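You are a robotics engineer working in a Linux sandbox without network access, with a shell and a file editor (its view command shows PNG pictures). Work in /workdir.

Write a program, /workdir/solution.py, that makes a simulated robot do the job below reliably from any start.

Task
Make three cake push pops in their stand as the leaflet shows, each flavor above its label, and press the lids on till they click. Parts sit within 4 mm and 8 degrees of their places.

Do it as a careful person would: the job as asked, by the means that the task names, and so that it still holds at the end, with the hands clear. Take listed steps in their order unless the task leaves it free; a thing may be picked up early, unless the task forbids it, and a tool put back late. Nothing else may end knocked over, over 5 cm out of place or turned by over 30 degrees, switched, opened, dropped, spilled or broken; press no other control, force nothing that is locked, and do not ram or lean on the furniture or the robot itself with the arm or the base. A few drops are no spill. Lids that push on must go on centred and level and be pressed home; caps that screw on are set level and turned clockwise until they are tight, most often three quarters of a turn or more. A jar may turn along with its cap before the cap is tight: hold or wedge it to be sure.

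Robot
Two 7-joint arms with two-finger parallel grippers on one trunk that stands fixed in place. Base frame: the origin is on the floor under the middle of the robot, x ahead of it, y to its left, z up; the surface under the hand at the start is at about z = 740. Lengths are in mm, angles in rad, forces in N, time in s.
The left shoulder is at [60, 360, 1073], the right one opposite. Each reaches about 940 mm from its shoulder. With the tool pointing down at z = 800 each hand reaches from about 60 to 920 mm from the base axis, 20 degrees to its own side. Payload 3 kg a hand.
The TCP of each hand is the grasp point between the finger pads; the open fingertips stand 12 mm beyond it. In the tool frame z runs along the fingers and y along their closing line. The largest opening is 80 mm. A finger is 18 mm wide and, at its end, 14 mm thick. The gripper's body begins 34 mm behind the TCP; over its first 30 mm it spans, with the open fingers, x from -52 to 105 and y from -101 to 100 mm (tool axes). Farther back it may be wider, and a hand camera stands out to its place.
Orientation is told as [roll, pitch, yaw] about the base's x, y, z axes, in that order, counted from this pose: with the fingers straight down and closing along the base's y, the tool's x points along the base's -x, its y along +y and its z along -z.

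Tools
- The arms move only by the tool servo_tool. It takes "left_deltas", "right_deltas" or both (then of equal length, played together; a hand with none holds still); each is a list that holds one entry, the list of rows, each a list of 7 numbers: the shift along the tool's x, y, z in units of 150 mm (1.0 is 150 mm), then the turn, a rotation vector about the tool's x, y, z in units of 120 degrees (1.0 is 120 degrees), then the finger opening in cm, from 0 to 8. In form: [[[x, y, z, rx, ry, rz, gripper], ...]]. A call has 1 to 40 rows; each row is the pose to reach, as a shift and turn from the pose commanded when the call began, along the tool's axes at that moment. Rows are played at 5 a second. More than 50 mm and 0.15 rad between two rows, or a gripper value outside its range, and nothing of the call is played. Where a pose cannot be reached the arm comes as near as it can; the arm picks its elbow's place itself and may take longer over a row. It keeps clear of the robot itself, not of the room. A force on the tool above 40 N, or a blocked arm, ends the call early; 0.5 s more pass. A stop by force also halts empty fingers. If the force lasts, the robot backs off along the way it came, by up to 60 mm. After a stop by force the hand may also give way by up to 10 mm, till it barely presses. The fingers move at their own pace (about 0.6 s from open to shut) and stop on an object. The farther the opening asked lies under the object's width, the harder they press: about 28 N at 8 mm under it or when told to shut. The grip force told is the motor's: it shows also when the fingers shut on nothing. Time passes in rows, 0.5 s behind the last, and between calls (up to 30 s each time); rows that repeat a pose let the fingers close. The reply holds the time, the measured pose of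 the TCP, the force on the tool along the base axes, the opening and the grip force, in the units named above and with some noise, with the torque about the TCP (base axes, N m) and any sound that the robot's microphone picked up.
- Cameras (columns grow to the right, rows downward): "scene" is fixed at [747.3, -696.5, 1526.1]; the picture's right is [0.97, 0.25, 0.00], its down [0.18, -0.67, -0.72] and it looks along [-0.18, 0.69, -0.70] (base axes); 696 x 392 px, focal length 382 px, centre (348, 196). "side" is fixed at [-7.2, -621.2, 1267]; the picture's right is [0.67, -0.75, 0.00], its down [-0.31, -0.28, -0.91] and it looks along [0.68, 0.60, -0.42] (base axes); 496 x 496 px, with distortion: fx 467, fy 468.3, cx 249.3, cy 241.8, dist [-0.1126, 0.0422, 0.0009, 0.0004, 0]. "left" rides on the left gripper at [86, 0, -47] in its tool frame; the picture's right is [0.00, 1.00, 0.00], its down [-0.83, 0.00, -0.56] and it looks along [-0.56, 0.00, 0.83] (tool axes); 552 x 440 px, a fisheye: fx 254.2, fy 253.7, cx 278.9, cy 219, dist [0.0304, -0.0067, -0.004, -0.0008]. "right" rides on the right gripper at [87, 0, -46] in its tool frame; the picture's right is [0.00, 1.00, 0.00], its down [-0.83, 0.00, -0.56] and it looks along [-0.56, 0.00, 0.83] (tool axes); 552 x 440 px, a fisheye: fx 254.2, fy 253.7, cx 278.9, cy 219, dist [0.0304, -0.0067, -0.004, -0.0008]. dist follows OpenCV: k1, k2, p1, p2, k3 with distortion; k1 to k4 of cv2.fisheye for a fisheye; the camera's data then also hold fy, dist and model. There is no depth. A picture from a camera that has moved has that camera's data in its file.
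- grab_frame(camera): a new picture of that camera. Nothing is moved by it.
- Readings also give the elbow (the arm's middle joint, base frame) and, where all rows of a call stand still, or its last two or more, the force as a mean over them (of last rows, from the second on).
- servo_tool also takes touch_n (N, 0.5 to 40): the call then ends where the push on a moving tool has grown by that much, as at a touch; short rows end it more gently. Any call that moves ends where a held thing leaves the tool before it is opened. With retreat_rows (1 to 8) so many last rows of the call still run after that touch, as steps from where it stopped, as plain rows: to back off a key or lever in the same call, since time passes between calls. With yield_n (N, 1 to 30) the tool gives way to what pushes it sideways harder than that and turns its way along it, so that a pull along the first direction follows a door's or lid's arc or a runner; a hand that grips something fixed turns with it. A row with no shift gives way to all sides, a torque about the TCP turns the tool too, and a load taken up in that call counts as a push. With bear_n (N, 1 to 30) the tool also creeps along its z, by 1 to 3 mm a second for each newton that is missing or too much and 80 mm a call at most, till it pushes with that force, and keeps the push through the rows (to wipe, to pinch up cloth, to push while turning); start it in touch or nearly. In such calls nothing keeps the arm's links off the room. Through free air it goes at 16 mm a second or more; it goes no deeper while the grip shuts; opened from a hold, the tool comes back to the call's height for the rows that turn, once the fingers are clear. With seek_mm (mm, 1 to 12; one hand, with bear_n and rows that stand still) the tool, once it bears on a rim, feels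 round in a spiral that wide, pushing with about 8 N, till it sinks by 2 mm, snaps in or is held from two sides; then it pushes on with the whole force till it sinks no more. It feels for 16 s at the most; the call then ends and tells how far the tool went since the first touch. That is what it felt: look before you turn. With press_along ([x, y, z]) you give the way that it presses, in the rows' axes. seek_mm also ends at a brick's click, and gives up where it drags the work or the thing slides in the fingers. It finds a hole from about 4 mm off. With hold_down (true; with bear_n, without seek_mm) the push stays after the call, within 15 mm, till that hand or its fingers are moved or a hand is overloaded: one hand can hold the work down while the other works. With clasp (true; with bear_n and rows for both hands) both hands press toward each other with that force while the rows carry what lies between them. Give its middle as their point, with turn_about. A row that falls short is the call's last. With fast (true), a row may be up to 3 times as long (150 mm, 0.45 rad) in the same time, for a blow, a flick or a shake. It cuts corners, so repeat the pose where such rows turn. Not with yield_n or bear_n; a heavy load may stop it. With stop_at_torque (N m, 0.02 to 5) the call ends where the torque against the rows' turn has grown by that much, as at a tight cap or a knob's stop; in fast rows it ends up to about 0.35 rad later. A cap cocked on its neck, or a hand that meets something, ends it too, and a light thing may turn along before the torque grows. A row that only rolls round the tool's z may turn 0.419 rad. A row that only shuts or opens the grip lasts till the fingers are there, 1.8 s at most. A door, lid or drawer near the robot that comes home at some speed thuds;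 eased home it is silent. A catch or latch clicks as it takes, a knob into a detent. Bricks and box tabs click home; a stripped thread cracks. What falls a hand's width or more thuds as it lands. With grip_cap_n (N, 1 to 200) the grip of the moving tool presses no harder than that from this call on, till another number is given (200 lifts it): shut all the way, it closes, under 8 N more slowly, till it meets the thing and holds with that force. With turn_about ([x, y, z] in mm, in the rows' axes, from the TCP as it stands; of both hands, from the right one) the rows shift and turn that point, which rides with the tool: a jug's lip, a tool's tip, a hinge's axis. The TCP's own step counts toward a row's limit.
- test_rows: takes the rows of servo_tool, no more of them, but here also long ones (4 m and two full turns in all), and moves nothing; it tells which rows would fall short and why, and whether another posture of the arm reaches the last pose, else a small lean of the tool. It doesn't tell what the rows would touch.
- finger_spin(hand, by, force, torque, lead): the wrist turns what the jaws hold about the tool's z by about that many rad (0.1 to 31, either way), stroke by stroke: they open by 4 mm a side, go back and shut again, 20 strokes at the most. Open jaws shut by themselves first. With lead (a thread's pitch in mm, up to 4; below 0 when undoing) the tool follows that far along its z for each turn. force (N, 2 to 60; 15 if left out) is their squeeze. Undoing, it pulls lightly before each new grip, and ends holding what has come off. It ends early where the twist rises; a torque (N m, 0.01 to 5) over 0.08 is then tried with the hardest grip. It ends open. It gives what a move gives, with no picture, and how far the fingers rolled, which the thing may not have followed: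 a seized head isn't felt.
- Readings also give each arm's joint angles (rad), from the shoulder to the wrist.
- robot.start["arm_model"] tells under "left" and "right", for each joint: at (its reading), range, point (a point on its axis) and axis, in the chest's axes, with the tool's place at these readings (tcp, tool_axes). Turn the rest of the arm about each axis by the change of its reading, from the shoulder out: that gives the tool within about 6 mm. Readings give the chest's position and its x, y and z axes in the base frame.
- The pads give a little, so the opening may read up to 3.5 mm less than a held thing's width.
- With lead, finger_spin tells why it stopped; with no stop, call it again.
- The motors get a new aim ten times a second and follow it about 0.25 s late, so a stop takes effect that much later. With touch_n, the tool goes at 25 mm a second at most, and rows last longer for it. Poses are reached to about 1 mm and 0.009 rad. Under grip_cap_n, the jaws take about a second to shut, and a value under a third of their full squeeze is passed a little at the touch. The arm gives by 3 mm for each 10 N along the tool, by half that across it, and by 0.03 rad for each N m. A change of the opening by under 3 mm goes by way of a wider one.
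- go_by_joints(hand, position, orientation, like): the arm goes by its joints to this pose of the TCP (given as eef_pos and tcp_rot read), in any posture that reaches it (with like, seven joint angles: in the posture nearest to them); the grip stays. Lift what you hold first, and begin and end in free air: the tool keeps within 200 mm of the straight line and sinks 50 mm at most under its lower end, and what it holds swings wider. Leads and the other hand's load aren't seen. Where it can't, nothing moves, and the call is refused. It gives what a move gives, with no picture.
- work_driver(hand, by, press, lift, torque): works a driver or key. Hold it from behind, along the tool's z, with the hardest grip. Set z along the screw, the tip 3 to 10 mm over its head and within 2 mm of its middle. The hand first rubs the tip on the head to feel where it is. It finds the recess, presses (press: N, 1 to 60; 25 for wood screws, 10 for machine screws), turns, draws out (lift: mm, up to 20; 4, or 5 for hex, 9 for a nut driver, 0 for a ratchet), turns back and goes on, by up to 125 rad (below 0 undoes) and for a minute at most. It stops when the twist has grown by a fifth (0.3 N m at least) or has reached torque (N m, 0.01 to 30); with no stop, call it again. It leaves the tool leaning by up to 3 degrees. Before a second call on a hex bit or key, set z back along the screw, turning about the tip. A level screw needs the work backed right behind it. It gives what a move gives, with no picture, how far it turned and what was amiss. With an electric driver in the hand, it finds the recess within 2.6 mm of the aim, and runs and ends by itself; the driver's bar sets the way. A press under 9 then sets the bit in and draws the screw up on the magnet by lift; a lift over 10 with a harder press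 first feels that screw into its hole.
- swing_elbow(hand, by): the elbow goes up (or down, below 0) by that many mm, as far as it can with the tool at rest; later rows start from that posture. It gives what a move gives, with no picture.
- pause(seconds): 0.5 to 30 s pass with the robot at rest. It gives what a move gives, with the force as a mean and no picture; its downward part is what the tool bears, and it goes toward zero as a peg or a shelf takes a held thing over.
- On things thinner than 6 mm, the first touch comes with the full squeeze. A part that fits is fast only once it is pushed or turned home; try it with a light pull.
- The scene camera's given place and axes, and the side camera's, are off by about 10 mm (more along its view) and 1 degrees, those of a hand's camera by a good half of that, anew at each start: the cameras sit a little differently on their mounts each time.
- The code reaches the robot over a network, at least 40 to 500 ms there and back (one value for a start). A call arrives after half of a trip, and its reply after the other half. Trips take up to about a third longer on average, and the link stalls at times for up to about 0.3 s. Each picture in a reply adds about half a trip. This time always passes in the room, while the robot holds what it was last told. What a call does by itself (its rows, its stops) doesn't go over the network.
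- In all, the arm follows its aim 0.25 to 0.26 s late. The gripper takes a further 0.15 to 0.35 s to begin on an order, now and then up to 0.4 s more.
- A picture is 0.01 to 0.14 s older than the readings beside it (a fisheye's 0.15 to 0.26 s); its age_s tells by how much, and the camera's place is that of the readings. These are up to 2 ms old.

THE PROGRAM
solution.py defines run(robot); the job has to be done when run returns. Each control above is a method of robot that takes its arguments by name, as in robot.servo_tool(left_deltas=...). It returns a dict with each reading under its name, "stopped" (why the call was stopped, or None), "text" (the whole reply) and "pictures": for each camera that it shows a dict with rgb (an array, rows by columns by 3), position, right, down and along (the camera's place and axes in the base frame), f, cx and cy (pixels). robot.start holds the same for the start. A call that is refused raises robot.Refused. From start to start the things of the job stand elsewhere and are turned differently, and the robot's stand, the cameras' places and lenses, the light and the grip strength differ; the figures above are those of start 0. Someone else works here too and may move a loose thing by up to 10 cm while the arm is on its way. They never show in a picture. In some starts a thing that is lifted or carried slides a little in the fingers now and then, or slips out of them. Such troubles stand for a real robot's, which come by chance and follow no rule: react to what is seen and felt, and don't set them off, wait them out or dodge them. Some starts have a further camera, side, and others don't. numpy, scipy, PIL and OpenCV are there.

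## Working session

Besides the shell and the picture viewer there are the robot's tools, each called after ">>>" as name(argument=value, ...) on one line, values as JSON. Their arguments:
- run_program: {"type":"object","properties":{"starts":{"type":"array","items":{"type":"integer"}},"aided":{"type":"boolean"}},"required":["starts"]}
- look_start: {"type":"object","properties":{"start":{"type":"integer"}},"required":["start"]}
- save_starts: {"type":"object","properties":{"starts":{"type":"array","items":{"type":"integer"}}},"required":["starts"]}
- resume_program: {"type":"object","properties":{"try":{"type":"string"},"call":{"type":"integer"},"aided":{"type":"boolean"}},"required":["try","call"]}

Start 0 reads:
time: 0.0
left_eef_pos: [533.4, 302.3, 1040.4]
left_tcp_rot: [0.0, 0.0, 0.0]
left_force: [0.3, -0.2, -0.3]
left_torque: [0.02, -0.02, 0.0]
left_gripper_width: 80.1
left_gripper_force: 0.2
left_joint angles: [0.04, -0.175, 0.079, 2.351, 0.017, 0.965, 0.11]
left_elbow: [86.9, 349.7, 1397.7]
right_eef_pos: [564.8, -180.8, 1070.7]
right_tcp_rot: [0.0, 0.0, 0.0]
right_force: [0.4, 0.4, 0.4]
right_torque: [0.0, 0.01, -0.01]
right_gripper_width: 80.2
right_gripper_force: 0.1
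right_joint angles: [0.22, -0.035, 0.12, 2.11, 0.005, 1.065, 0.337]
right_elbow: [131.5, -335.3, 1391.3]
chest position: [-0.0, -0.2, 1073.0]
chest axes: [[1.0, 0.0004, 0.0], [-0.0004, 1.0, 0.0], [0.0, 0.0, 1.0]]
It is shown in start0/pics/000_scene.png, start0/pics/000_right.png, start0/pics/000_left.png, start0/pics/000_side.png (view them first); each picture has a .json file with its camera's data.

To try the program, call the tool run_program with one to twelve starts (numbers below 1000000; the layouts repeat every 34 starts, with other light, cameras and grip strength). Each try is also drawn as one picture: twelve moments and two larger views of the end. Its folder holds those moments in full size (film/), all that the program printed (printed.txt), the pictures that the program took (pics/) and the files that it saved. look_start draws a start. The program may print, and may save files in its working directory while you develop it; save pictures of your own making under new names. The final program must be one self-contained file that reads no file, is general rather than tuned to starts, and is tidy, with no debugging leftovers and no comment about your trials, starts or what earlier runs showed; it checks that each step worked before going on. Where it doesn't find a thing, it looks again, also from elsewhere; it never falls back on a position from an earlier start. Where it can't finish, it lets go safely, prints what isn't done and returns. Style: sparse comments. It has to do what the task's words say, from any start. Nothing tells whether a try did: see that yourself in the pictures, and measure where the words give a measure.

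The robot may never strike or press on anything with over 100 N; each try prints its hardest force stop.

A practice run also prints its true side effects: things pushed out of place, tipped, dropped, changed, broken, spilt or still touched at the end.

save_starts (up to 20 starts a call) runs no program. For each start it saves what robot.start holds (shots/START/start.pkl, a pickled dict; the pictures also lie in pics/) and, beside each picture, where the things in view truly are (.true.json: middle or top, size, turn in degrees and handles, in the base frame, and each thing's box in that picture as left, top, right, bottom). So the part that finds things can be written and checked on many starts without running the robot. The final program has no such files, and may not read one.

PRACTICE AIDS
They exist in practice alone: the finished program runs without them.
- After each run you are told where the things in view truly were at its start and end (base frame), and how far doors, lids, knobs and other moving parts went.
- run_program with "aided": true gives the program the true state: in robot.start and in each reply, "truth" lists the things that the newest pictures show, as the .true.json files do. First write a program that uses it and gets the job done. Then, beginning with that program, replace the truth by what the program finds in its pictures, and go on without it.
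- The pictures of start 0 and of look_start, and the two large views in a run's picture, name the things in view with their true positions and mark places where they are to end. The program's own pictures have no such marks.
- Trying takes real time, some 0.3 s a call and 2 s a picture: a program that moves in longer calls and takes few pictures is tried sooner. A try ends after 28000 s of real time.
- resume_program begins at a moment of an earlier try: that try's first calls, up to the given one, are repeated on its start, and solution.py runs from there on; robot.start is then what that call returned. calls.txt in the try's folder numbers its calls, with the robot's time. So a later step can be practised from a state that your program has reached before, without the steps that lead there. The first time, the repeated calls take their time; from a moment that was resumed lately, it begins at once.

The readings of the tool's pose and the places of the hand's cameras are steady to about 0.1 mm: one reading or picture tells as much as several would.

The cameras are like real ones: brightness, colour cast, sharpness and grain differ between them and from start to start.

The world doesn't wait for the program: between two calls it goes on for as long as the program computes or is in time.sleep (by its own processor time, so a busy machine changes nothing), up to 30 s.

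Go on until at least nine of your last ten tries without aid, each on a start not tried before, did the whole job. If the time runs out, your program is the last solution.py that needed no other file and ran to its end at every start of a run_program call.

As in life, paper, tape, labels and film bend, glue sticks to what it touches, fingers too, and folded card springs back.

```bash
cd /workdir; ls -laR . | head -60; cat start0/pics/*.json; nproc; python3 -c "import cv2, scipy, numpy; print(cv2.__version__, scipy.__version__, numpy.__version__)"
```

```text
.:
total 16
drwxr-xr-x  4 agent agent 4096 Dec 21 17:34 .
drwxr-xr-x 22 root  root  4096 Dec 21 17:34 ..
drwxr-xr-x  2 agent agent 4096 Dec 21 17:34 pics
drwxr-xr-x  3 agent agent 4096 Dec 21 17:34 start0

./pics:
total 8
drwxr-xr-x 2 agent agent 4096 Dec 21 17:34 .
drwxr-xr-x 4 agent agent 4096 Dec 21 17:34 ..

./start0:
total 12
drwxr-xr-x 3 agent agent 4096 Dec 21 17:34 .
drwxr-xr-x 4 agent agent 4096 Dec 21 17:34 ..
drwxr-xr-x 2 agent agent 4096 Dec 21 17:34 pics

./start0/pics:
total 1292
drwxr-xr-x 2 agent agent   4096 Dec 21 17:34 .
drwxr-xr-x 3 agent agent   4096 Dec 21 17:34 ..
-rw-r--r-- 1 agent agent    268 Jan  1  1970 000_left.json
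-rw-r--r-- 1 agent agent 311534 Jan  1  1970 000_left.png
-rw-r--r-- 1 agent agent    268 Jan  1  1970 000_right.json
-rw-r--r-- 1 agent agent 292154 Jan  1  1970 000_right.png
-rw-r--r-- 1 agent agent    194 Jan  1  1970 000_scene.json
-rw-r--r-- 1 agent agent 378463 Jan  1  1970 000_scene.png
-rw-r--r-- 1 agent agent    273 Jan  1  1970 000_side.json
-rw-r--r-- 1 agent agent 305705 Jan  1  1970 000_side.png
{"position": [446.4, 301.5, 1088.4], "right": [-0.0011, 1.0, 0.0011], "down": [0.827, 0.0003, 0.5622], "along": [0.5622, 0.0015, -0.827], "f": 254.2, "cx": 278.9, "cy": 219.0, "fy": 253.7, "dist": [0.0304, -0.0067, -0.004, -0.0008], "model": "fisheye", "age_s": 0.187}{"position": [477.3, -180.4, 1117.4], "right": [-0.0013, 1.0, 0.0006], "down": [0.827, 0.0007, 0.5621], "along": [0.5621, 0.0013, -0.827], "f": 254.2, "cx": 278.9, "cy": 219.0, "fy": 253.7, "dist": [0.0304, -0.0067, -0.004, -0.0008], "model": "fisheye", "age_s": 0.22}{"position": [747.3, -696.5, 1526.1], "right": [0.9671, 0.2544, 0.0], "down": [0.1771, -0.6731, -0.718], "along": [-0.1827, 0.6944, -0.696], "f": 382.3, "cx": 348.0, "cy": 196.0, "age_s": 0.103}{"position": [-7.2, -621.2, 1267.0], "right": [0.6652, -0.7467, 0.0], "down": [-0.3111, -0.2772, -0.909], "along": [0.6788, 0.6047, -0.4167], "f": 467.0, "cx": 249.3, "cy": 241.8, "fy": 468.3, "dist": [-0.1126, 0.0422, 0.0009, 0.0004, 0], "model": "radial", "age_s": 0.053}2
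4.12.0 1.16.1 2.3.5
```

View /workdir/start0/pics/000_scene.png

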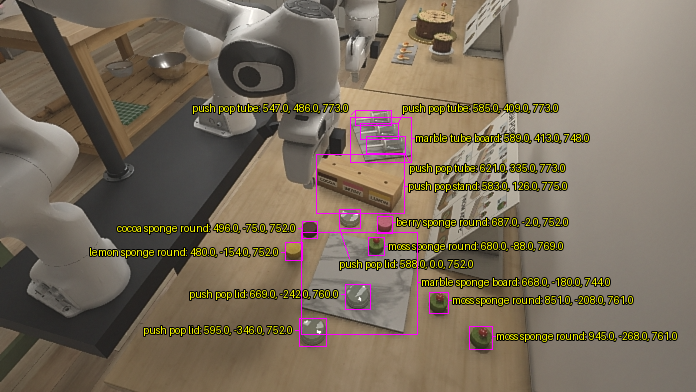

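View /workdir/start0/pics/000_right.png

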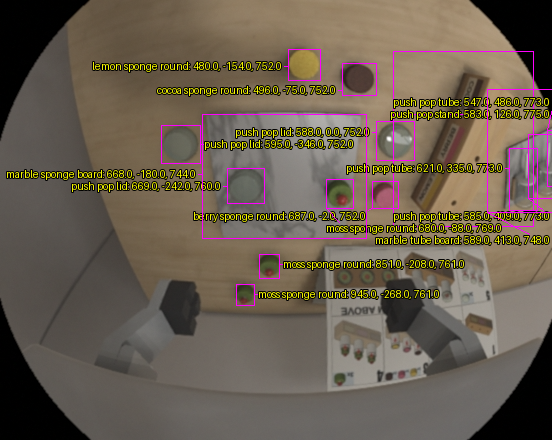

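View /workdir/start0/pics/000_left.png

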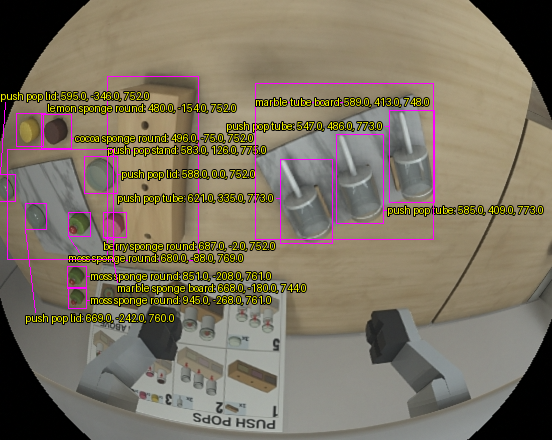

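View /workdir/start0/pics/000_side.png

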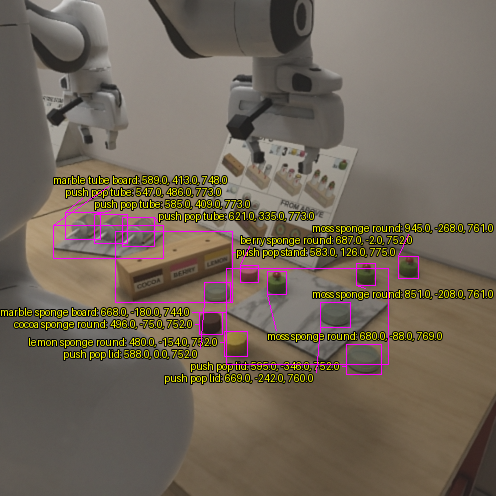

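>>> save_starts(starts=[0,1,2,3,4,5,6,7,8,9,10,11,12,13,14,15,16,17,18,19])

```text
shots/0: start.pkl, pics/000_scene.true.json, pics/000_right.true.json, pics/000_left.true.json, pics/000_side.true.json
shots/1: start.pkl, pics/000_scene.true.json, pics/000_right.true.json, pics/000_left.true.json, pics/000_side.true.json
shots/2: start.pkl, pics/000_scene.true.json, pics/000_right.true.json, pics/000_left.true.json, pics/000_side.true.json
shots/3: start.pkl, pics/000_scene.true.json, pics/000_right.true.json, pics/000_left.true.json, pics/000_side.true.json
shots/4: start.pkl, pics/000_scene.true.json, pics/000_right.true.json, pics/000_left.true.json, pics/000_side.true.json
shots/5: start.pkl, pics/000_scene.true.json, pics/000_right.true.json, pics/000_left.true.json, pics/000_side.true.json
shots/6: start.pkl, pics/000_scene.true.json, pics/000_right.true.json, pics/000_left.true.json, pics/000_side.true.json
shots/7: start.pkl, pics/000_scene.true.json, pics/000_right.true.json, pics/000_left.true.json, pics/000_side.true.json
shots/8: start.pkl, pics/000_scene.true.json, pics/000_right.true.json, pics/000_left.true.json, pics/000_side.true.json
shots/9: start.pkl, pics/000_scene.true.json, pics/000_right.true.json, pics/000_left.true.json, pics/000_side.true.json
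shots/10: start.pkl, pics/000_scene.true.json, pics/000_right.true.json, pics/000_left.true.json, pics/000_side.true.json
shots/11: start.pkl, pics/000_scene.true.json, pics/000_right.true.json, pics/000_left.true.json, pics/000_side.true.json
shots/12: start.pkl, pics/000_scene.true.json, pics/000_right.true.json, pics/000_left.true.json, pics/000_side.true.json
shots/13: start.pkl, pics/000_scene.true.json, pics/000_right.true.json, pics/000_left.true.json, pics/000_side.true.json
shots/14: start.pkl, pics/000_scene.true.json, pics/000_right.true.json, pics/000_left.true.json, pics/000_side.true.json
shots/15: start.pkl, pics/000_scene.true.json, pics/000_right.true.json, pics/000_left.true.json, pics/000_side.true.json
shots/16: start.pkl, pics/000_scene.true.json, pics/000_right.true.json, pics/000_left.true.json, pics/000_side.true.json
shots/17: start.pkl, pics/000_scene.true.json, pics/000_right.true.json, pics/000_left.true.json, pics/000_side.true.json
shots/18: start.pkl, pics/000_scene.true.json, pics/000_right.true.json, pics/000_left.true.json, pics/000_side.true.json
shots/19: start.pkl, pics/000_scene.true.json, pics/000_right.true.json, pics/000_left.true.json, pics/000_side.true.json
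```

>>> look_start(start=1)

```text
time: 0.0
left_eef_pos: [636.8, 195.3, 1030.2]
left_tcp_rot: [0.0, 0.0, 0.0]
left_force: [0.7, -0.1, 0.2]
left_torque: [0.03, -0.01, 0.02]
left_gripper_width: 80.1
left_gripper_force: 0.0
left_joint angles: [0.175, 0.194, 0.11, 1.929, -0.024, 1.021, 0.295]
left_elbow: [200.7, 325.0, 1368.7]
right_eef_pos: [456.3, -264.8, 1011.3]
right_tcp_rot: [0.0, 0.0, 0.0]
right_force: [0.4, -0.3, -0.2]
right_torque: [-0.01, 0.03, 0.01]
right_gripper_width: 80.0
right_gripper_force: 0.1
right_joint angles: [0.12, -0.347, 0.115, 2.604, 0.051, 0.885, 0.195]
right_elbow: [28.6, -354.9, 1398.0]
chest position: [-0.1, -0.0, 1073.0]
chest axes: [[1.0, 0.0, 0.0], [0.0, 1.0, 0.0], [0.0, 0.0, 1.0]]
pictures: runs/002_start1/pics/000_scene.png, runs/002_start1/pics/000_right.png, runs/002_start1/pics/000_left.png, runs/002_start1/pics/000_side.png
```

```bash
cd /workdir; ls -R shots/0 runs; python3 -m json.tool shots/0/pics/000_scene.true.json | head -150; python3 -c "
import pickle
d=pickle.load(open('shots/0/start.pkl','rb'))
for k,v in d.items():
    if k=='pictures':
        for c,p in v.items(): print(c,{a:(b if a!='rgb' else b.shape) for a,b in p.items()})
    else: print(k,v)
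"
```

```text
runs:
002_start1

runs/002_start1:
pics

runs/002_start1/pics:
000_left.json
000_left.png
000_right.json
000_right.png
000_scene.json
000_scene.png
000_side.json
000_side.png

shots/0:
pics
start.pkl

shots/0/pics:
000_left.json
000_left.png
000_left.true.json
000_right.json
000_right.png
000_right.true.json
000_scene.json
000_scene.png
000_scene.true.json
000_side.json
000_side.png
000_side.true.json
{
    "time_s": 0.0,
    "things": [
        {
            "name": "push pop stand",
            "centre": [
                583.0,
                126.0,
                775.0
            ],
            "size": [
                250.0,
                80.0,
                70.0
            ],
            "yaw": -13.0,
            "tilt": 0,
            "foot_top_z": [
                740.0,
                810.0
            ],
            "box": [
                316,
                154,
                404,
                213
            ]
        },
        {
            "name": "push pop tube",
            "centre": [
                621.0,
                335.0,
                773.0
            ],
            "size": [
                50.0,
                50.0,
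                128.0
            ],
            "yaw": -64.0,
            "tilt": 90,
            "foot_top_z": [
                746.0,
                800.0
            ],
            "box": [
                366,
                136,
                405,
                153
            ]
        },
        {
            "name": "push pop tube",
            "centre": [
                585.0,
                409.0,
                773.0
            ],
            "size": [
                50.0,
                50.0,
                128.0
            ],
            "yaw": -64.0,
            "tilt": 90,
            "foot_top_z": [
                746.0,
                800.0
            ],
            "box": [
                360,
                123,
                398,
                139
            ]
        },
        {
            "name": "push pop tube",
            "centre": [
                547.0,
                486.0,
                773.0
            ],
            "size": [
                50.0,
                50.0,
                128.0
            ],
            "yaw": -64.0,
            "tilt": 90,
            "foot_top_z": [
                746.0,
                800.0
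            ],
            "box": [
                355,
                110,
                391,
                125
            ]
        },
        {
            "name": "cocoa sponge round",
            "centre": [
                496.0,
                -75.0,
                752.0
            ],
            "size": [
                41.0,
                41.0,
                25.0
            ],
            "yaw": 77.0,
            "tilt": 0,
            "foot_top_z": [
                740.0,
                765.0
            ],
            "box": [
                302,
                221,
                317,
                238
            ]
        },
        {
            "name": "berry sponge round",
            "centre": [
                687.0,
                -2.0,
                752.0
            ],
            "size": [
                41.0,
                41.0,
                25.0
            ],
            "yaw": -84.0,
            "tilt": 0,
            "foot_top_z": [
                740.0,
                765.0
            ],
            "box": [
                377,
                216,
                392,
stopped None
text time: 0.0
left_eef_pos: [533.4, 302.3, 1040.4]
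left_tcp_rot: [0.0, 0.0, 0.0]
left_force: [0.3, -0.2, -0.3]
left_torque: [0.02, -0.02, 0.0]
left_gripper_width: 80.1
left_gripper_force: 0.2
left_joint angles: [0.04, -0.175, 0.079, 2.351, 0.017, 0.965, 0.11]
left_elbow: [86.9, 349.7, 1397.7]
right_eef_pos: [564.8, -180.8, 1070.7]
right_tcp_rot: [0.0, 0.0, 0.0]
right_force: [0.4, 0.4, 0.4]
right_torque: [0.0, 0.01, -0.01]
right_gripper_width: 80.2
right_gripper_force: 0.1
right_joint angles: [0.22, -0.035, 0.12, 2.11, 0.005, 1.065, 0.337]
right_elbow: [131.5, -335.3, 1391.3]
chest position: [-0.0, -0.2, 1073.0]
chest axes: [[1.0, 0.0004, 0.0], [-0.0004, 1.0, 0.0], [0.0, 0.0, 1.0]]
time 0.0
left_eef_pos [533.4, 302.3, 1040.4]
left_tcp_rot [0.0, 0.0, 0.0]
left_force [0.3, -0.2, -0.3]
left_torque [0.02, -0.02, 0.0]
left_gripper_width 80.1
left_gripper_force 0.2
left_joint angles [0.04, -0.175, 0.079, 2.351, 0.017, 0.965, 0.11]
left_elbow [86.9, 349.7, 1397.7]
right_eef_pos [564.8, -180.8, 1070.7]
right_tcp_rot [0.0, 0.0, 0.0]
right_force [0.4, 0.4, 0.4]
right_torque [0.0, 0.01, -0.01]
right_gripper_width 80.2
right_gripper_force 0.1
right_joint angles [0.22, -0.035, 0.12, 2.11, 0.005, 1.065, 0.337]
right_elbow [131.5, -335.3, 1391.3]
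chest position [-0.0, -0.2, 1073.0]
chest axes [[1.0, 0.0004, 0.0], [-0.0004, 1.0, 0.0], [0.0, 0.0, 1.0]]
scene {'position': array([ 747.3, -696.5, 1526.1]), 'right': array([0.9671, 0.2544, 0.    ]), 'down': array([ 0.1771, -0.6731, -0.718 ]), 'along': array([-0.1827,  0.6944, -0.696 ]), 'f': 382.3, 'cx': 348.0, 'cy': 196.0, 'age_s': 0.103, 'rgb': (392, 696, 3)}
right {'position': array([ 477.3, -180.4, 1117.4]), 'right': array([-1.3e-03,  1.0e+00,  6.0e-04]), 'down': array([8.270e-01, 7.000e-04, 5.621e-01]), 'along': array([ 0.5621,  0.0013, -0.827 ]), 'f': 254.2, 'cx': 278.9, 'cy': 219.0, 'fy': 253.7, 'dist': array([ 0.0304, -0.0067, -0.004 , -0.0008]), 'model': 'fisheye', 'age_s': 0.22, 'rgb': (440, 552, 3)}
left {'position': array([ 446.4,  301.5, 1088.4]), 'right': array([-0.0011,  1.    ,  0.0011]), 'down': array([8.270e-01, 3.000e-04, 5.622e-01]), 'along': array([ 0.5622,  0.0015, -0.827 ]), 'f': 254.2, 'cx': 278.9, 'cy': 219.0, 'fy': 253.7, 'dist': array([ 0.0304, -0.0067, -0.004 , -0.0008]), 'model': 'fisheye', 'age_s': 0.187, 'rgb': (440, 552, 3)}
side {'position': array([  -7.2, -621.2, 1267. ]), 'right': array([ 0.6652, -0.7467,  0.    ]), 'down': array([-0.3111, -0.2772, -0.909 ]), 'along': array([ 0.6788,  0.6047, -0.4167]), 'f': 467.0, 'cx': 249.3, 'cy': 241.8, 'fy': 468.3, 'dist': array([-0.1126,  0.0422,  0.0009,  0.0004,  0.    ]), 'model': 'radial', 'age_s': 0.053, 'rgb': (496, 496, 3)}
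arm_model {'left': {'at': [0.04049, -0.17471, 0.07924, 2.35131, 0.01676, 0.96447, 0.10943], 'range': [[-2.86234, 2.86234], [-1.72788, 1.72788], [-2.86234, 2.86234], [0.10472, 3.03687], [-2.86234, 2.86234], [-0.57596, 3.12414], [-3.64774, 2.07694]], 'point': [[60.0, 360.0, 0.0], [60.0, 360.0, 0.0], [5.1, 362.2, 311.2], [85.8, 352.4, 325.5], [446.1, 311.6, 174.4], [446.1, 311.6, 174.4], [533.5, 302.0, 67.4]], 'axis': [[0.0, 0.0, -1.0], [0.0405, 0.9992, 0.0], [0.1736, -0.007, -0.9848], [0.1182, 0.9929, 0.0137], [-0.8169, 0.0894, 0.5699], [0.1087, 0.9941, 0.0], [0.0, 0.0, 1.0]], 'slides': [False, False, False, False, False, False, False], 'tcp': [533.5, 302.0, -32.6], 'tool_axes': [[-1.0, -0.0004, 0.0], [-0.0004, 1.0, 0.0], [0.0, 0.0, -1.0]]}, 'right': {'at': [0.21921, -0.03421, 0.12008, 2.11098, 0.00471, 1.06483, 0.33667], 'range': [[-2.86234, 2.86234], [-1.72788, 1.72788], [-2.86234, 2.86234], [0.10472, 3.03687], [-2.86234, 2.86234], [-0.57596, 3.12414], [-3.64774, 2.07694]], 'point': [[60.0, -360.0, 0.0], [60.0, -360.0, 0.0], [49.4, -362.4, 315.8], [127.2, -334.9, 318.6], [481.8, -210.2, 204.6], [481.8, -210.2, 204.6], [564.8, -181.1, 97.6]], 'axis': [[0.0, 0.0, 1.0], [-0.2175, 0.9761, 0.0], [-0.0335, -0.0075, 0.9994], [-0.3329, 0.943, -0.0041], [0.8254, 0.2893, -0.4848], [-0.3307, 0.9437, 0.0], [0.0, -0.0001, -1.0]], 'slides': [False, False, False, False, False, False, False], 'tcp': [564.8, -181.1, -2.4], 'tool_axes': [[-1.0, -0.0005, 0.0], [-0.0005, 1.0, -0.0001], [0.0, -0.0001, -1.0]]}}
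```

>>> save_starts(starts=[20,21,22,23,24,25,26,27,28,29,30,31,32,33])

```text
shots/20: start.pkl, pics/000_scene.true.json, pics/000_right.true.json, pics/000_left.true.json, pics/000_side.true.json
shots/21: start.pkl, pics/000_scene.true.json, pics/000_right.true.json, pics/000_left.true.json, pics/000_side.true.json
shots/22: start.pkl, pics/000_scene.true.json, pics/000_right.true.json, pics/000_left.true.json, pics/000_side.true.json
shots/23: start.pkl, pics/000_scene.true.json, pics/000_right.true.json, pics/000_left.true.json, pics/000_side.true.json
shots/24: start.pkl, pics/000_scene.true.json, pics/000_right.true.json, pics/000_left.true.json, pics/000_side.true.json
shots/25: start.pkl, pics/000_scene.true.json, pics/000_right.true.json, pics/000_left.true.json, pics/000_side.true.json
shots/26: start.pkl, pics/000_scene.true.json, pics/000_right.true.json, pics/000_left.true.json, pics/000_side.true.json
shots/27: start.pkl, pics/000_scene.true.json, pics/000_right.true.json, pics/000_left.true.json, pics/000_side.true.json
shots/28: start.pkl, pics/000_scene.true.json, pics/000_right.true.json, pics/000_left.true.json, pics/000_side.true.json
shots/29: start.pkl, pics/000_scene.true.json, pics/000_right.true.json, pics/000_left.true.json, pics/000_side.true.json
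shots/30: start.pkl, pics/000_scene.true.json, pics/000_right.true.json, pics/000_left.true.json, pics/000_side.true.json
shots/31: start.pkl, pics/000_scene.true.json, pics/000_right.true.json, pics/000_left.true.json, pics/000_side.true.json
shots/32: start.pkl, pics/000_scene.true.json, pics/000_right.true.json, pics/000_left.true.json, pics/000_side.true.json
shots/33: start.pkl, pics/000_scene.true.json, pics/000_right.true.json, pics/000_left.true.json, pics/000_side.true.json
```

```bash
cd /workdir; cat > tr.py <<'E'
import json,glob,sys
def truth(s):
    out={}
    for f in sorted(glob.glob(f'shots/{s}/pics/*.true.json')):
        for t in json.load(open(f))['things']:
            out[(t['name'],tuple(t['centre']))]=t
    return list(out.values())
if __name__=='__main__':
    for s in sys.argv[1:]:
        print('--',s)
        for t in sorted(truth(s),key=lambda t:t['name']):
            print({k:v for k,v in t.items() if k!='box'})
E
python3 tr.py 0 1 2; python3 -c "
import json
print(json.load(open('shots/0/pics/000_scene.true.json')).keys())
"
python3 - <<'E'
import cv2,numpy as np,os
os.makedirs('v',exist_ok=True)
for k in range(3):
    ims=[cv2.imread(f'shots/{s}/pics/000_scene.png') for s in range(12*k,min(34,12*k+12))]
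    ims=[cv2.resize(i,(696,392)) for i in ims]
    while len(ims)<12: ims.append(ims[0]*0)
    cv2.imwrite(f'v/scene{k}.png',np.vstack([np.hstack(ims[i*3:i*3+3]) for i in range(4)]))
E
```

```text
-- 0
{'name': 'berry sponge round', 'centre': [687.0, -2.0, 752.0], 'size': [41.0, 41.0, 25.0], 'yaw': -84.0, 'tilt': 0, 'foot_top_z': [740.0, 765.0]}
{'name': 'cocoa sponge round', 'centre': [496.0, -75.0, 752.0], 'size': [41.0, 41.0, 25.0], 'yaw': 77.0, 'tilt': 0, 'foot_top_z': [740.0, 765.0]}
{'name': 'lemon sponge round', 'centre': [480.0, -154.0, 752.0], 'size': [41.0, 41.0, 25.0], 'yaw': -150.0, 'tilt': 0, 'foot_top_z': [740.0, 765.0]}
{'name': 'marble sponge board', 'centre': [668.0, -180.0, 744.0], 'size': [235.0, 235.0, 8.0], 'yaw': -90.0, 'tilt': 0, 'foot_top_z': [740.0, 748.0]}
{'name': 'marble tube board', 'centre': [589.0, 413.0, 748.0], 'size': [245.0, 160.0, 16.0], 'yaw': -64.0, 'tilt': 0, 'foot_top_z': [740.0, 756.0]}
{'name': 'moss sponge round', 'centre': [851.0, -208.0, 761.0], 'size': [41.0, 41.0, 43.0], 'yaw': 16.0, 'tilt': 0, 'foot_top_z': [740.0, 783.0]}
{'name': 'moss sponge round', 'centre': [945.0, -268.0, 761.0], 'size': [41.0, 41.0, 43.0], 'yaw': -108.0, 'tilt': 0, 'foot_top_z': [740.0, 783.0]}
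{'name': 'moss sponge round', 'centre': [680.0, -88.0, 769.0], 'size': [41.0, 41.0, 43.0], 'yaw': 32.0, 'tilt': 0, 'foot_top_z': [748.0, 791.0]}
{'name': 'push pop lid', 'centre': [595.0, -346.0, 752.0], 'size': [58.0, 58.0, 24.0], 'yaw': -133.0, 'tilt': 0, 'foot_top_z': [740.0, 763.0]}
{'name': 'push pop lid', 'centre': [588.0, 0.0, 752.0], 'size': [58.0, 58.0, 24.0], 'yaw': -45.0, 'tilt': 0, 'foot_top_z': [740.0, 763.0]}
{'name': 'push pop lid', 'centre': [669.0, -242.0, 760.0], 'size': [58.0, 58.0, 24.0], 'yaw': 128.0, 'tilt': 0, 'foot_top_z': [748.0, 771.0]}
{'name': 'push pop stand', 'centre': [583.0, 126.0, 775.0], 'size': [250.0, 80.0, 70.0], 'yaw': -13.0, 'tilt': 0, 'foot_top_z': [740.0, 810.0]}
{'name': 'push pop tube', 'centre': [621.0, 335.0, 773.0], 'size': [50.0, 50.0, 128.0], 'yaw': -64.0, 'tilt': 90, 'foot_top_z': [746.0, 800.0]}
{'name': 'push pop tube', 'centre': [585.0, 409.0, 773.0], 'size': [50.0, 50.0, 128.0], 'yaw': -64.0, 'tilt': 90, 'foot_top_z': [746.0, 800.0]}
{'name': 'push pop tube', 'centre': [547.0, 486.0, 773.0], 'size': [50.0, 50.0, 128.0], 'yaw': -64.0, 'tilt': 90, 'foot_top_z': [746.0, 800.0]}
-- 1
{'name': 'berry sponge round', 'centre': [516.0, -1.0, 752.0], 'size': [41.0, 41.0, 25.0], 'yaw': -108.0, 'tilt': 0, 'foot_top_z': [740.0, 765.0]}
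{'name': 'cocoa sponge round', 'centre': [718.0, -399.0, 752.0], 'size': [41.0, 41.0, 25.0], 'yaw': -179.0, 'tilt': 0, 'foot_top_z': [740.0, 765.0]}
{'name': 'lemon sponge round', 'centre': [600.0, -133.0, 760.0], 'size': [41.0, 41.0, 25.0], 'yaw': -126.0, 'tilt': 0, 'foot_top_z': [748.0, 773.0]}
{'name': 'marble sponge board', 'centre': [675.0, -220.0, 744.0], 'size': [235.0, 235.0, 8.0], 'yaw': -88.0, 'tilt': 0, 'foot_top_z': [740.0, 748.0]}
{'name': 'marble tube board', 'centre': [724.0, 338.0, 748.0], 'size': [245.0, 160.0, 16.0], 'yaw': -93.0, 'tilt': 0, 'foot_top_z': [740.0, 756.0]}
{'name': 'moss sponge round', 'centre': [718.0, -212.0, 769.0], 'size': [41.0, 41.0, 43.0], 'yaw': -24.0, 'tilt': 0, 'foot_top_z': [748.0, 791.0]}
{'name': 'moss sponge round', 'centre': [784.0, 91.0, 761.0], 'size': [41.0, 41.0, 43.0], 'yaw': 89.0, 'tilt': 0, 'foot_top_z': [740.0, 783.0]}
{'name': 'moss sponge round', 'centre': [416.0, -246.0, 761.0], 'size': [41.0, 41.0, 43.0], 'yaw': -31.0, 'tilt': 0, 'foot_top_z': [740.0, 783.0]}
{'name': 'push pop leaflet', 'centre': [929.0, 53.0, 873.0], 'size': [420.0, 193.0, 265.0], 'yaw': -90.0, 'tilt': 0, 'foot_top_z': [740.0, 1005.0]}
{'name': 'push pop lid', 'centre': [711.0, -307.0, 760.0], 'size': [58.0, 58.0, 24.0], 'yaw': 100.0, 'tilt': 0, 'foot_top_z': [748.0, 771.0]}
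{'name': 'push pop lid', 'centre': [769.0, -96.0, 757.0], 'size': [58.0, 58.0, 24.0], 'yaw': 18.0, 'tilt': 12, 'foot_top_z': [738.0, 777.0]}
{'name': 'push pop lid', 'centre': [889.0, -378.0, 752.0], 'size': [58.0, 58.0, 24.0], 'yaw': 83.0, 'tilt': 0, 'foot_top_z': [740.0, 763.0]}
{'name': 'push pop stand', 'centre': [646.0, 60.0, 775.0], 'size': [250.0, 80.0, 70.0], 'yaw': -91.0, 'tilt': 0, 'foot_top_z': [740.0, 810.0]}
{'name': 'push pop tube', 'centre': [713.0, 254.0, 773.0], 'size': [50.0, 50.0, 128.0], 'yaw': -93.0, 'tilt': 90, 'foot_top_z': [746.0, 800.0]}
{'name': 'push pop tube', 'centre': [717.0, 336.0, 773.0], 'size': [50.0, 50.0, 128.0], 'yaw': -93.0, 'tilt': 90, 'foot_top_z': [746.0, 800.0]}
{'name': 'push pop tube', 'centre': [722.0, 422.0, 773.0], 'size': [50.0, 50.0, 128.0], 'yaw': -93.0, 'tilt': 90, 'foot_top_z': [746.0, 800.0]}
-- 2
{'name': 'berry sponge round', 'centre': [788.0, 33.0, 752.0], 'size': [41.0, 41.0, 25.0], 'yaw': -80.0, 'tilt': 0, 'foot_top_z': [740.0, 765.0]}
{'name': 'cocoa sponge round', 'centre': [400.0, -143.0, 752.0], 'size': [41.0, 41.0, 25.0], 'yaw': 69.0, 'tilt': 0, 'foot_top_z': [740.0, 765.0]}
{'name': 'lemon sponge round', 'centre': [687.0, -194.0, 760.0], 'size': [41.0, 41.0, 25.0], 'yaw': -88.0, 'tilt': 0, 'foot_top_z': [748.0, 773.0]}
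{'name': 'marble sponge board', 'centre': [668.0, -230.0, 744.0], 'size': [235.0, 235.0, 8.0], 'yaw': -90.0, 'tilt': 0, 'foot_top_z': [740.0, 748.0]}
{'name': 'marble tube board', 'centre': [657.0, 324.0, 748.0], 'size': [245.0, 160.0, 16.0], 'yaw': -106.0, 'tilt': 0, 'foot_top_z': [740.0, 756.0]}
{'name': 'moss sponge round', 'centre': [650.0, -343.0, 769.0], 'size': [41.0, 41.0, 43.0], 'yaw': -97.0, 'tilt': 0, 'foot_top_z': [748.0, 791.0]}
{'name': 'moss sponge round', 'centre': [464.0, -304.0, 761.0], 'size': [41.0, 41.0, 43.0], 'yaw': -83.0, 'tilt': 0, 'foot_top_z': [740.0, 783.0]}
{'name': 'moss sponge round', 'centre': [580.0, -162.0, 769.0], 'size': [41.0, 41.0, 43.0], 'yaw': -26.0, 'tilt': 0, 'foot_top_z': [748.0, 791.0]}
{'name': 'push pop leaflet', 'centre': [927.0, 50.0, 873.0], 'size': [420.0, 193.0, 265.0], 'yaw': -90.0, 'tilt': 0, 'foot_top_z': [740.0, 1005.0]}
{'name': 'push pop lid', 'centre': [773.0, -165.0, 760.0], 'size': [58.0, 58.0, 24.0], 'yaw': 134.0, 'tilt': 0, 'foot_top_z': [748.0, 771.0]}
{'name': 'push pop lid', 'centre': [578.0, -13.0, 752.0], 'size': [58.0, 58.0, 24.0], 'yaw': -97.0, 'tilt': 0, 'foot_top_z': [740.0, 763.0]}
{'name': 'push pop lid', 'centre': [781.0, -311.0, 760.0], 'size': [58.0, 58.0, 24.0], 'yaw': -56.0, 'tilt': 0, 'foot_top_z': [748.0, 771.0]}
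{'name': 'push pop stand', 'centre': [676.0, 29.0, 775.0], 'size': [250.0, 80.0, 70.0], 'yaw': -88.0, 'tilt': 0, 'foot_top_z': [740.0, 810.0]}
{'name': 'push pop tube', 'centre': [628.0, 245.0, 773.0], 'size': [50.0, 50.0, 128.0], 'yaw': -106.0, 'tilt': 90, 'foot_top_z': [746.0, 800.0]}
{'name': 'push pop tube', 'centre': [650.0, 324.0, 773.0], 'size': [50.0, 50.0, 128.0], 'yaw': -106.0, 'tilt': 90, 'foot_top_z': [746.0, 800.0]}
{'name': 'push pop tube', 'centre': [674.0, 407.0, 773.0], 'size': [50.0, 50.0, 128.0], 'yaw': -106.0, 'tilt': 90, 'foot_top_z': [746.0, 800.0]}
dict_keys(['time_s', 'things'])
```

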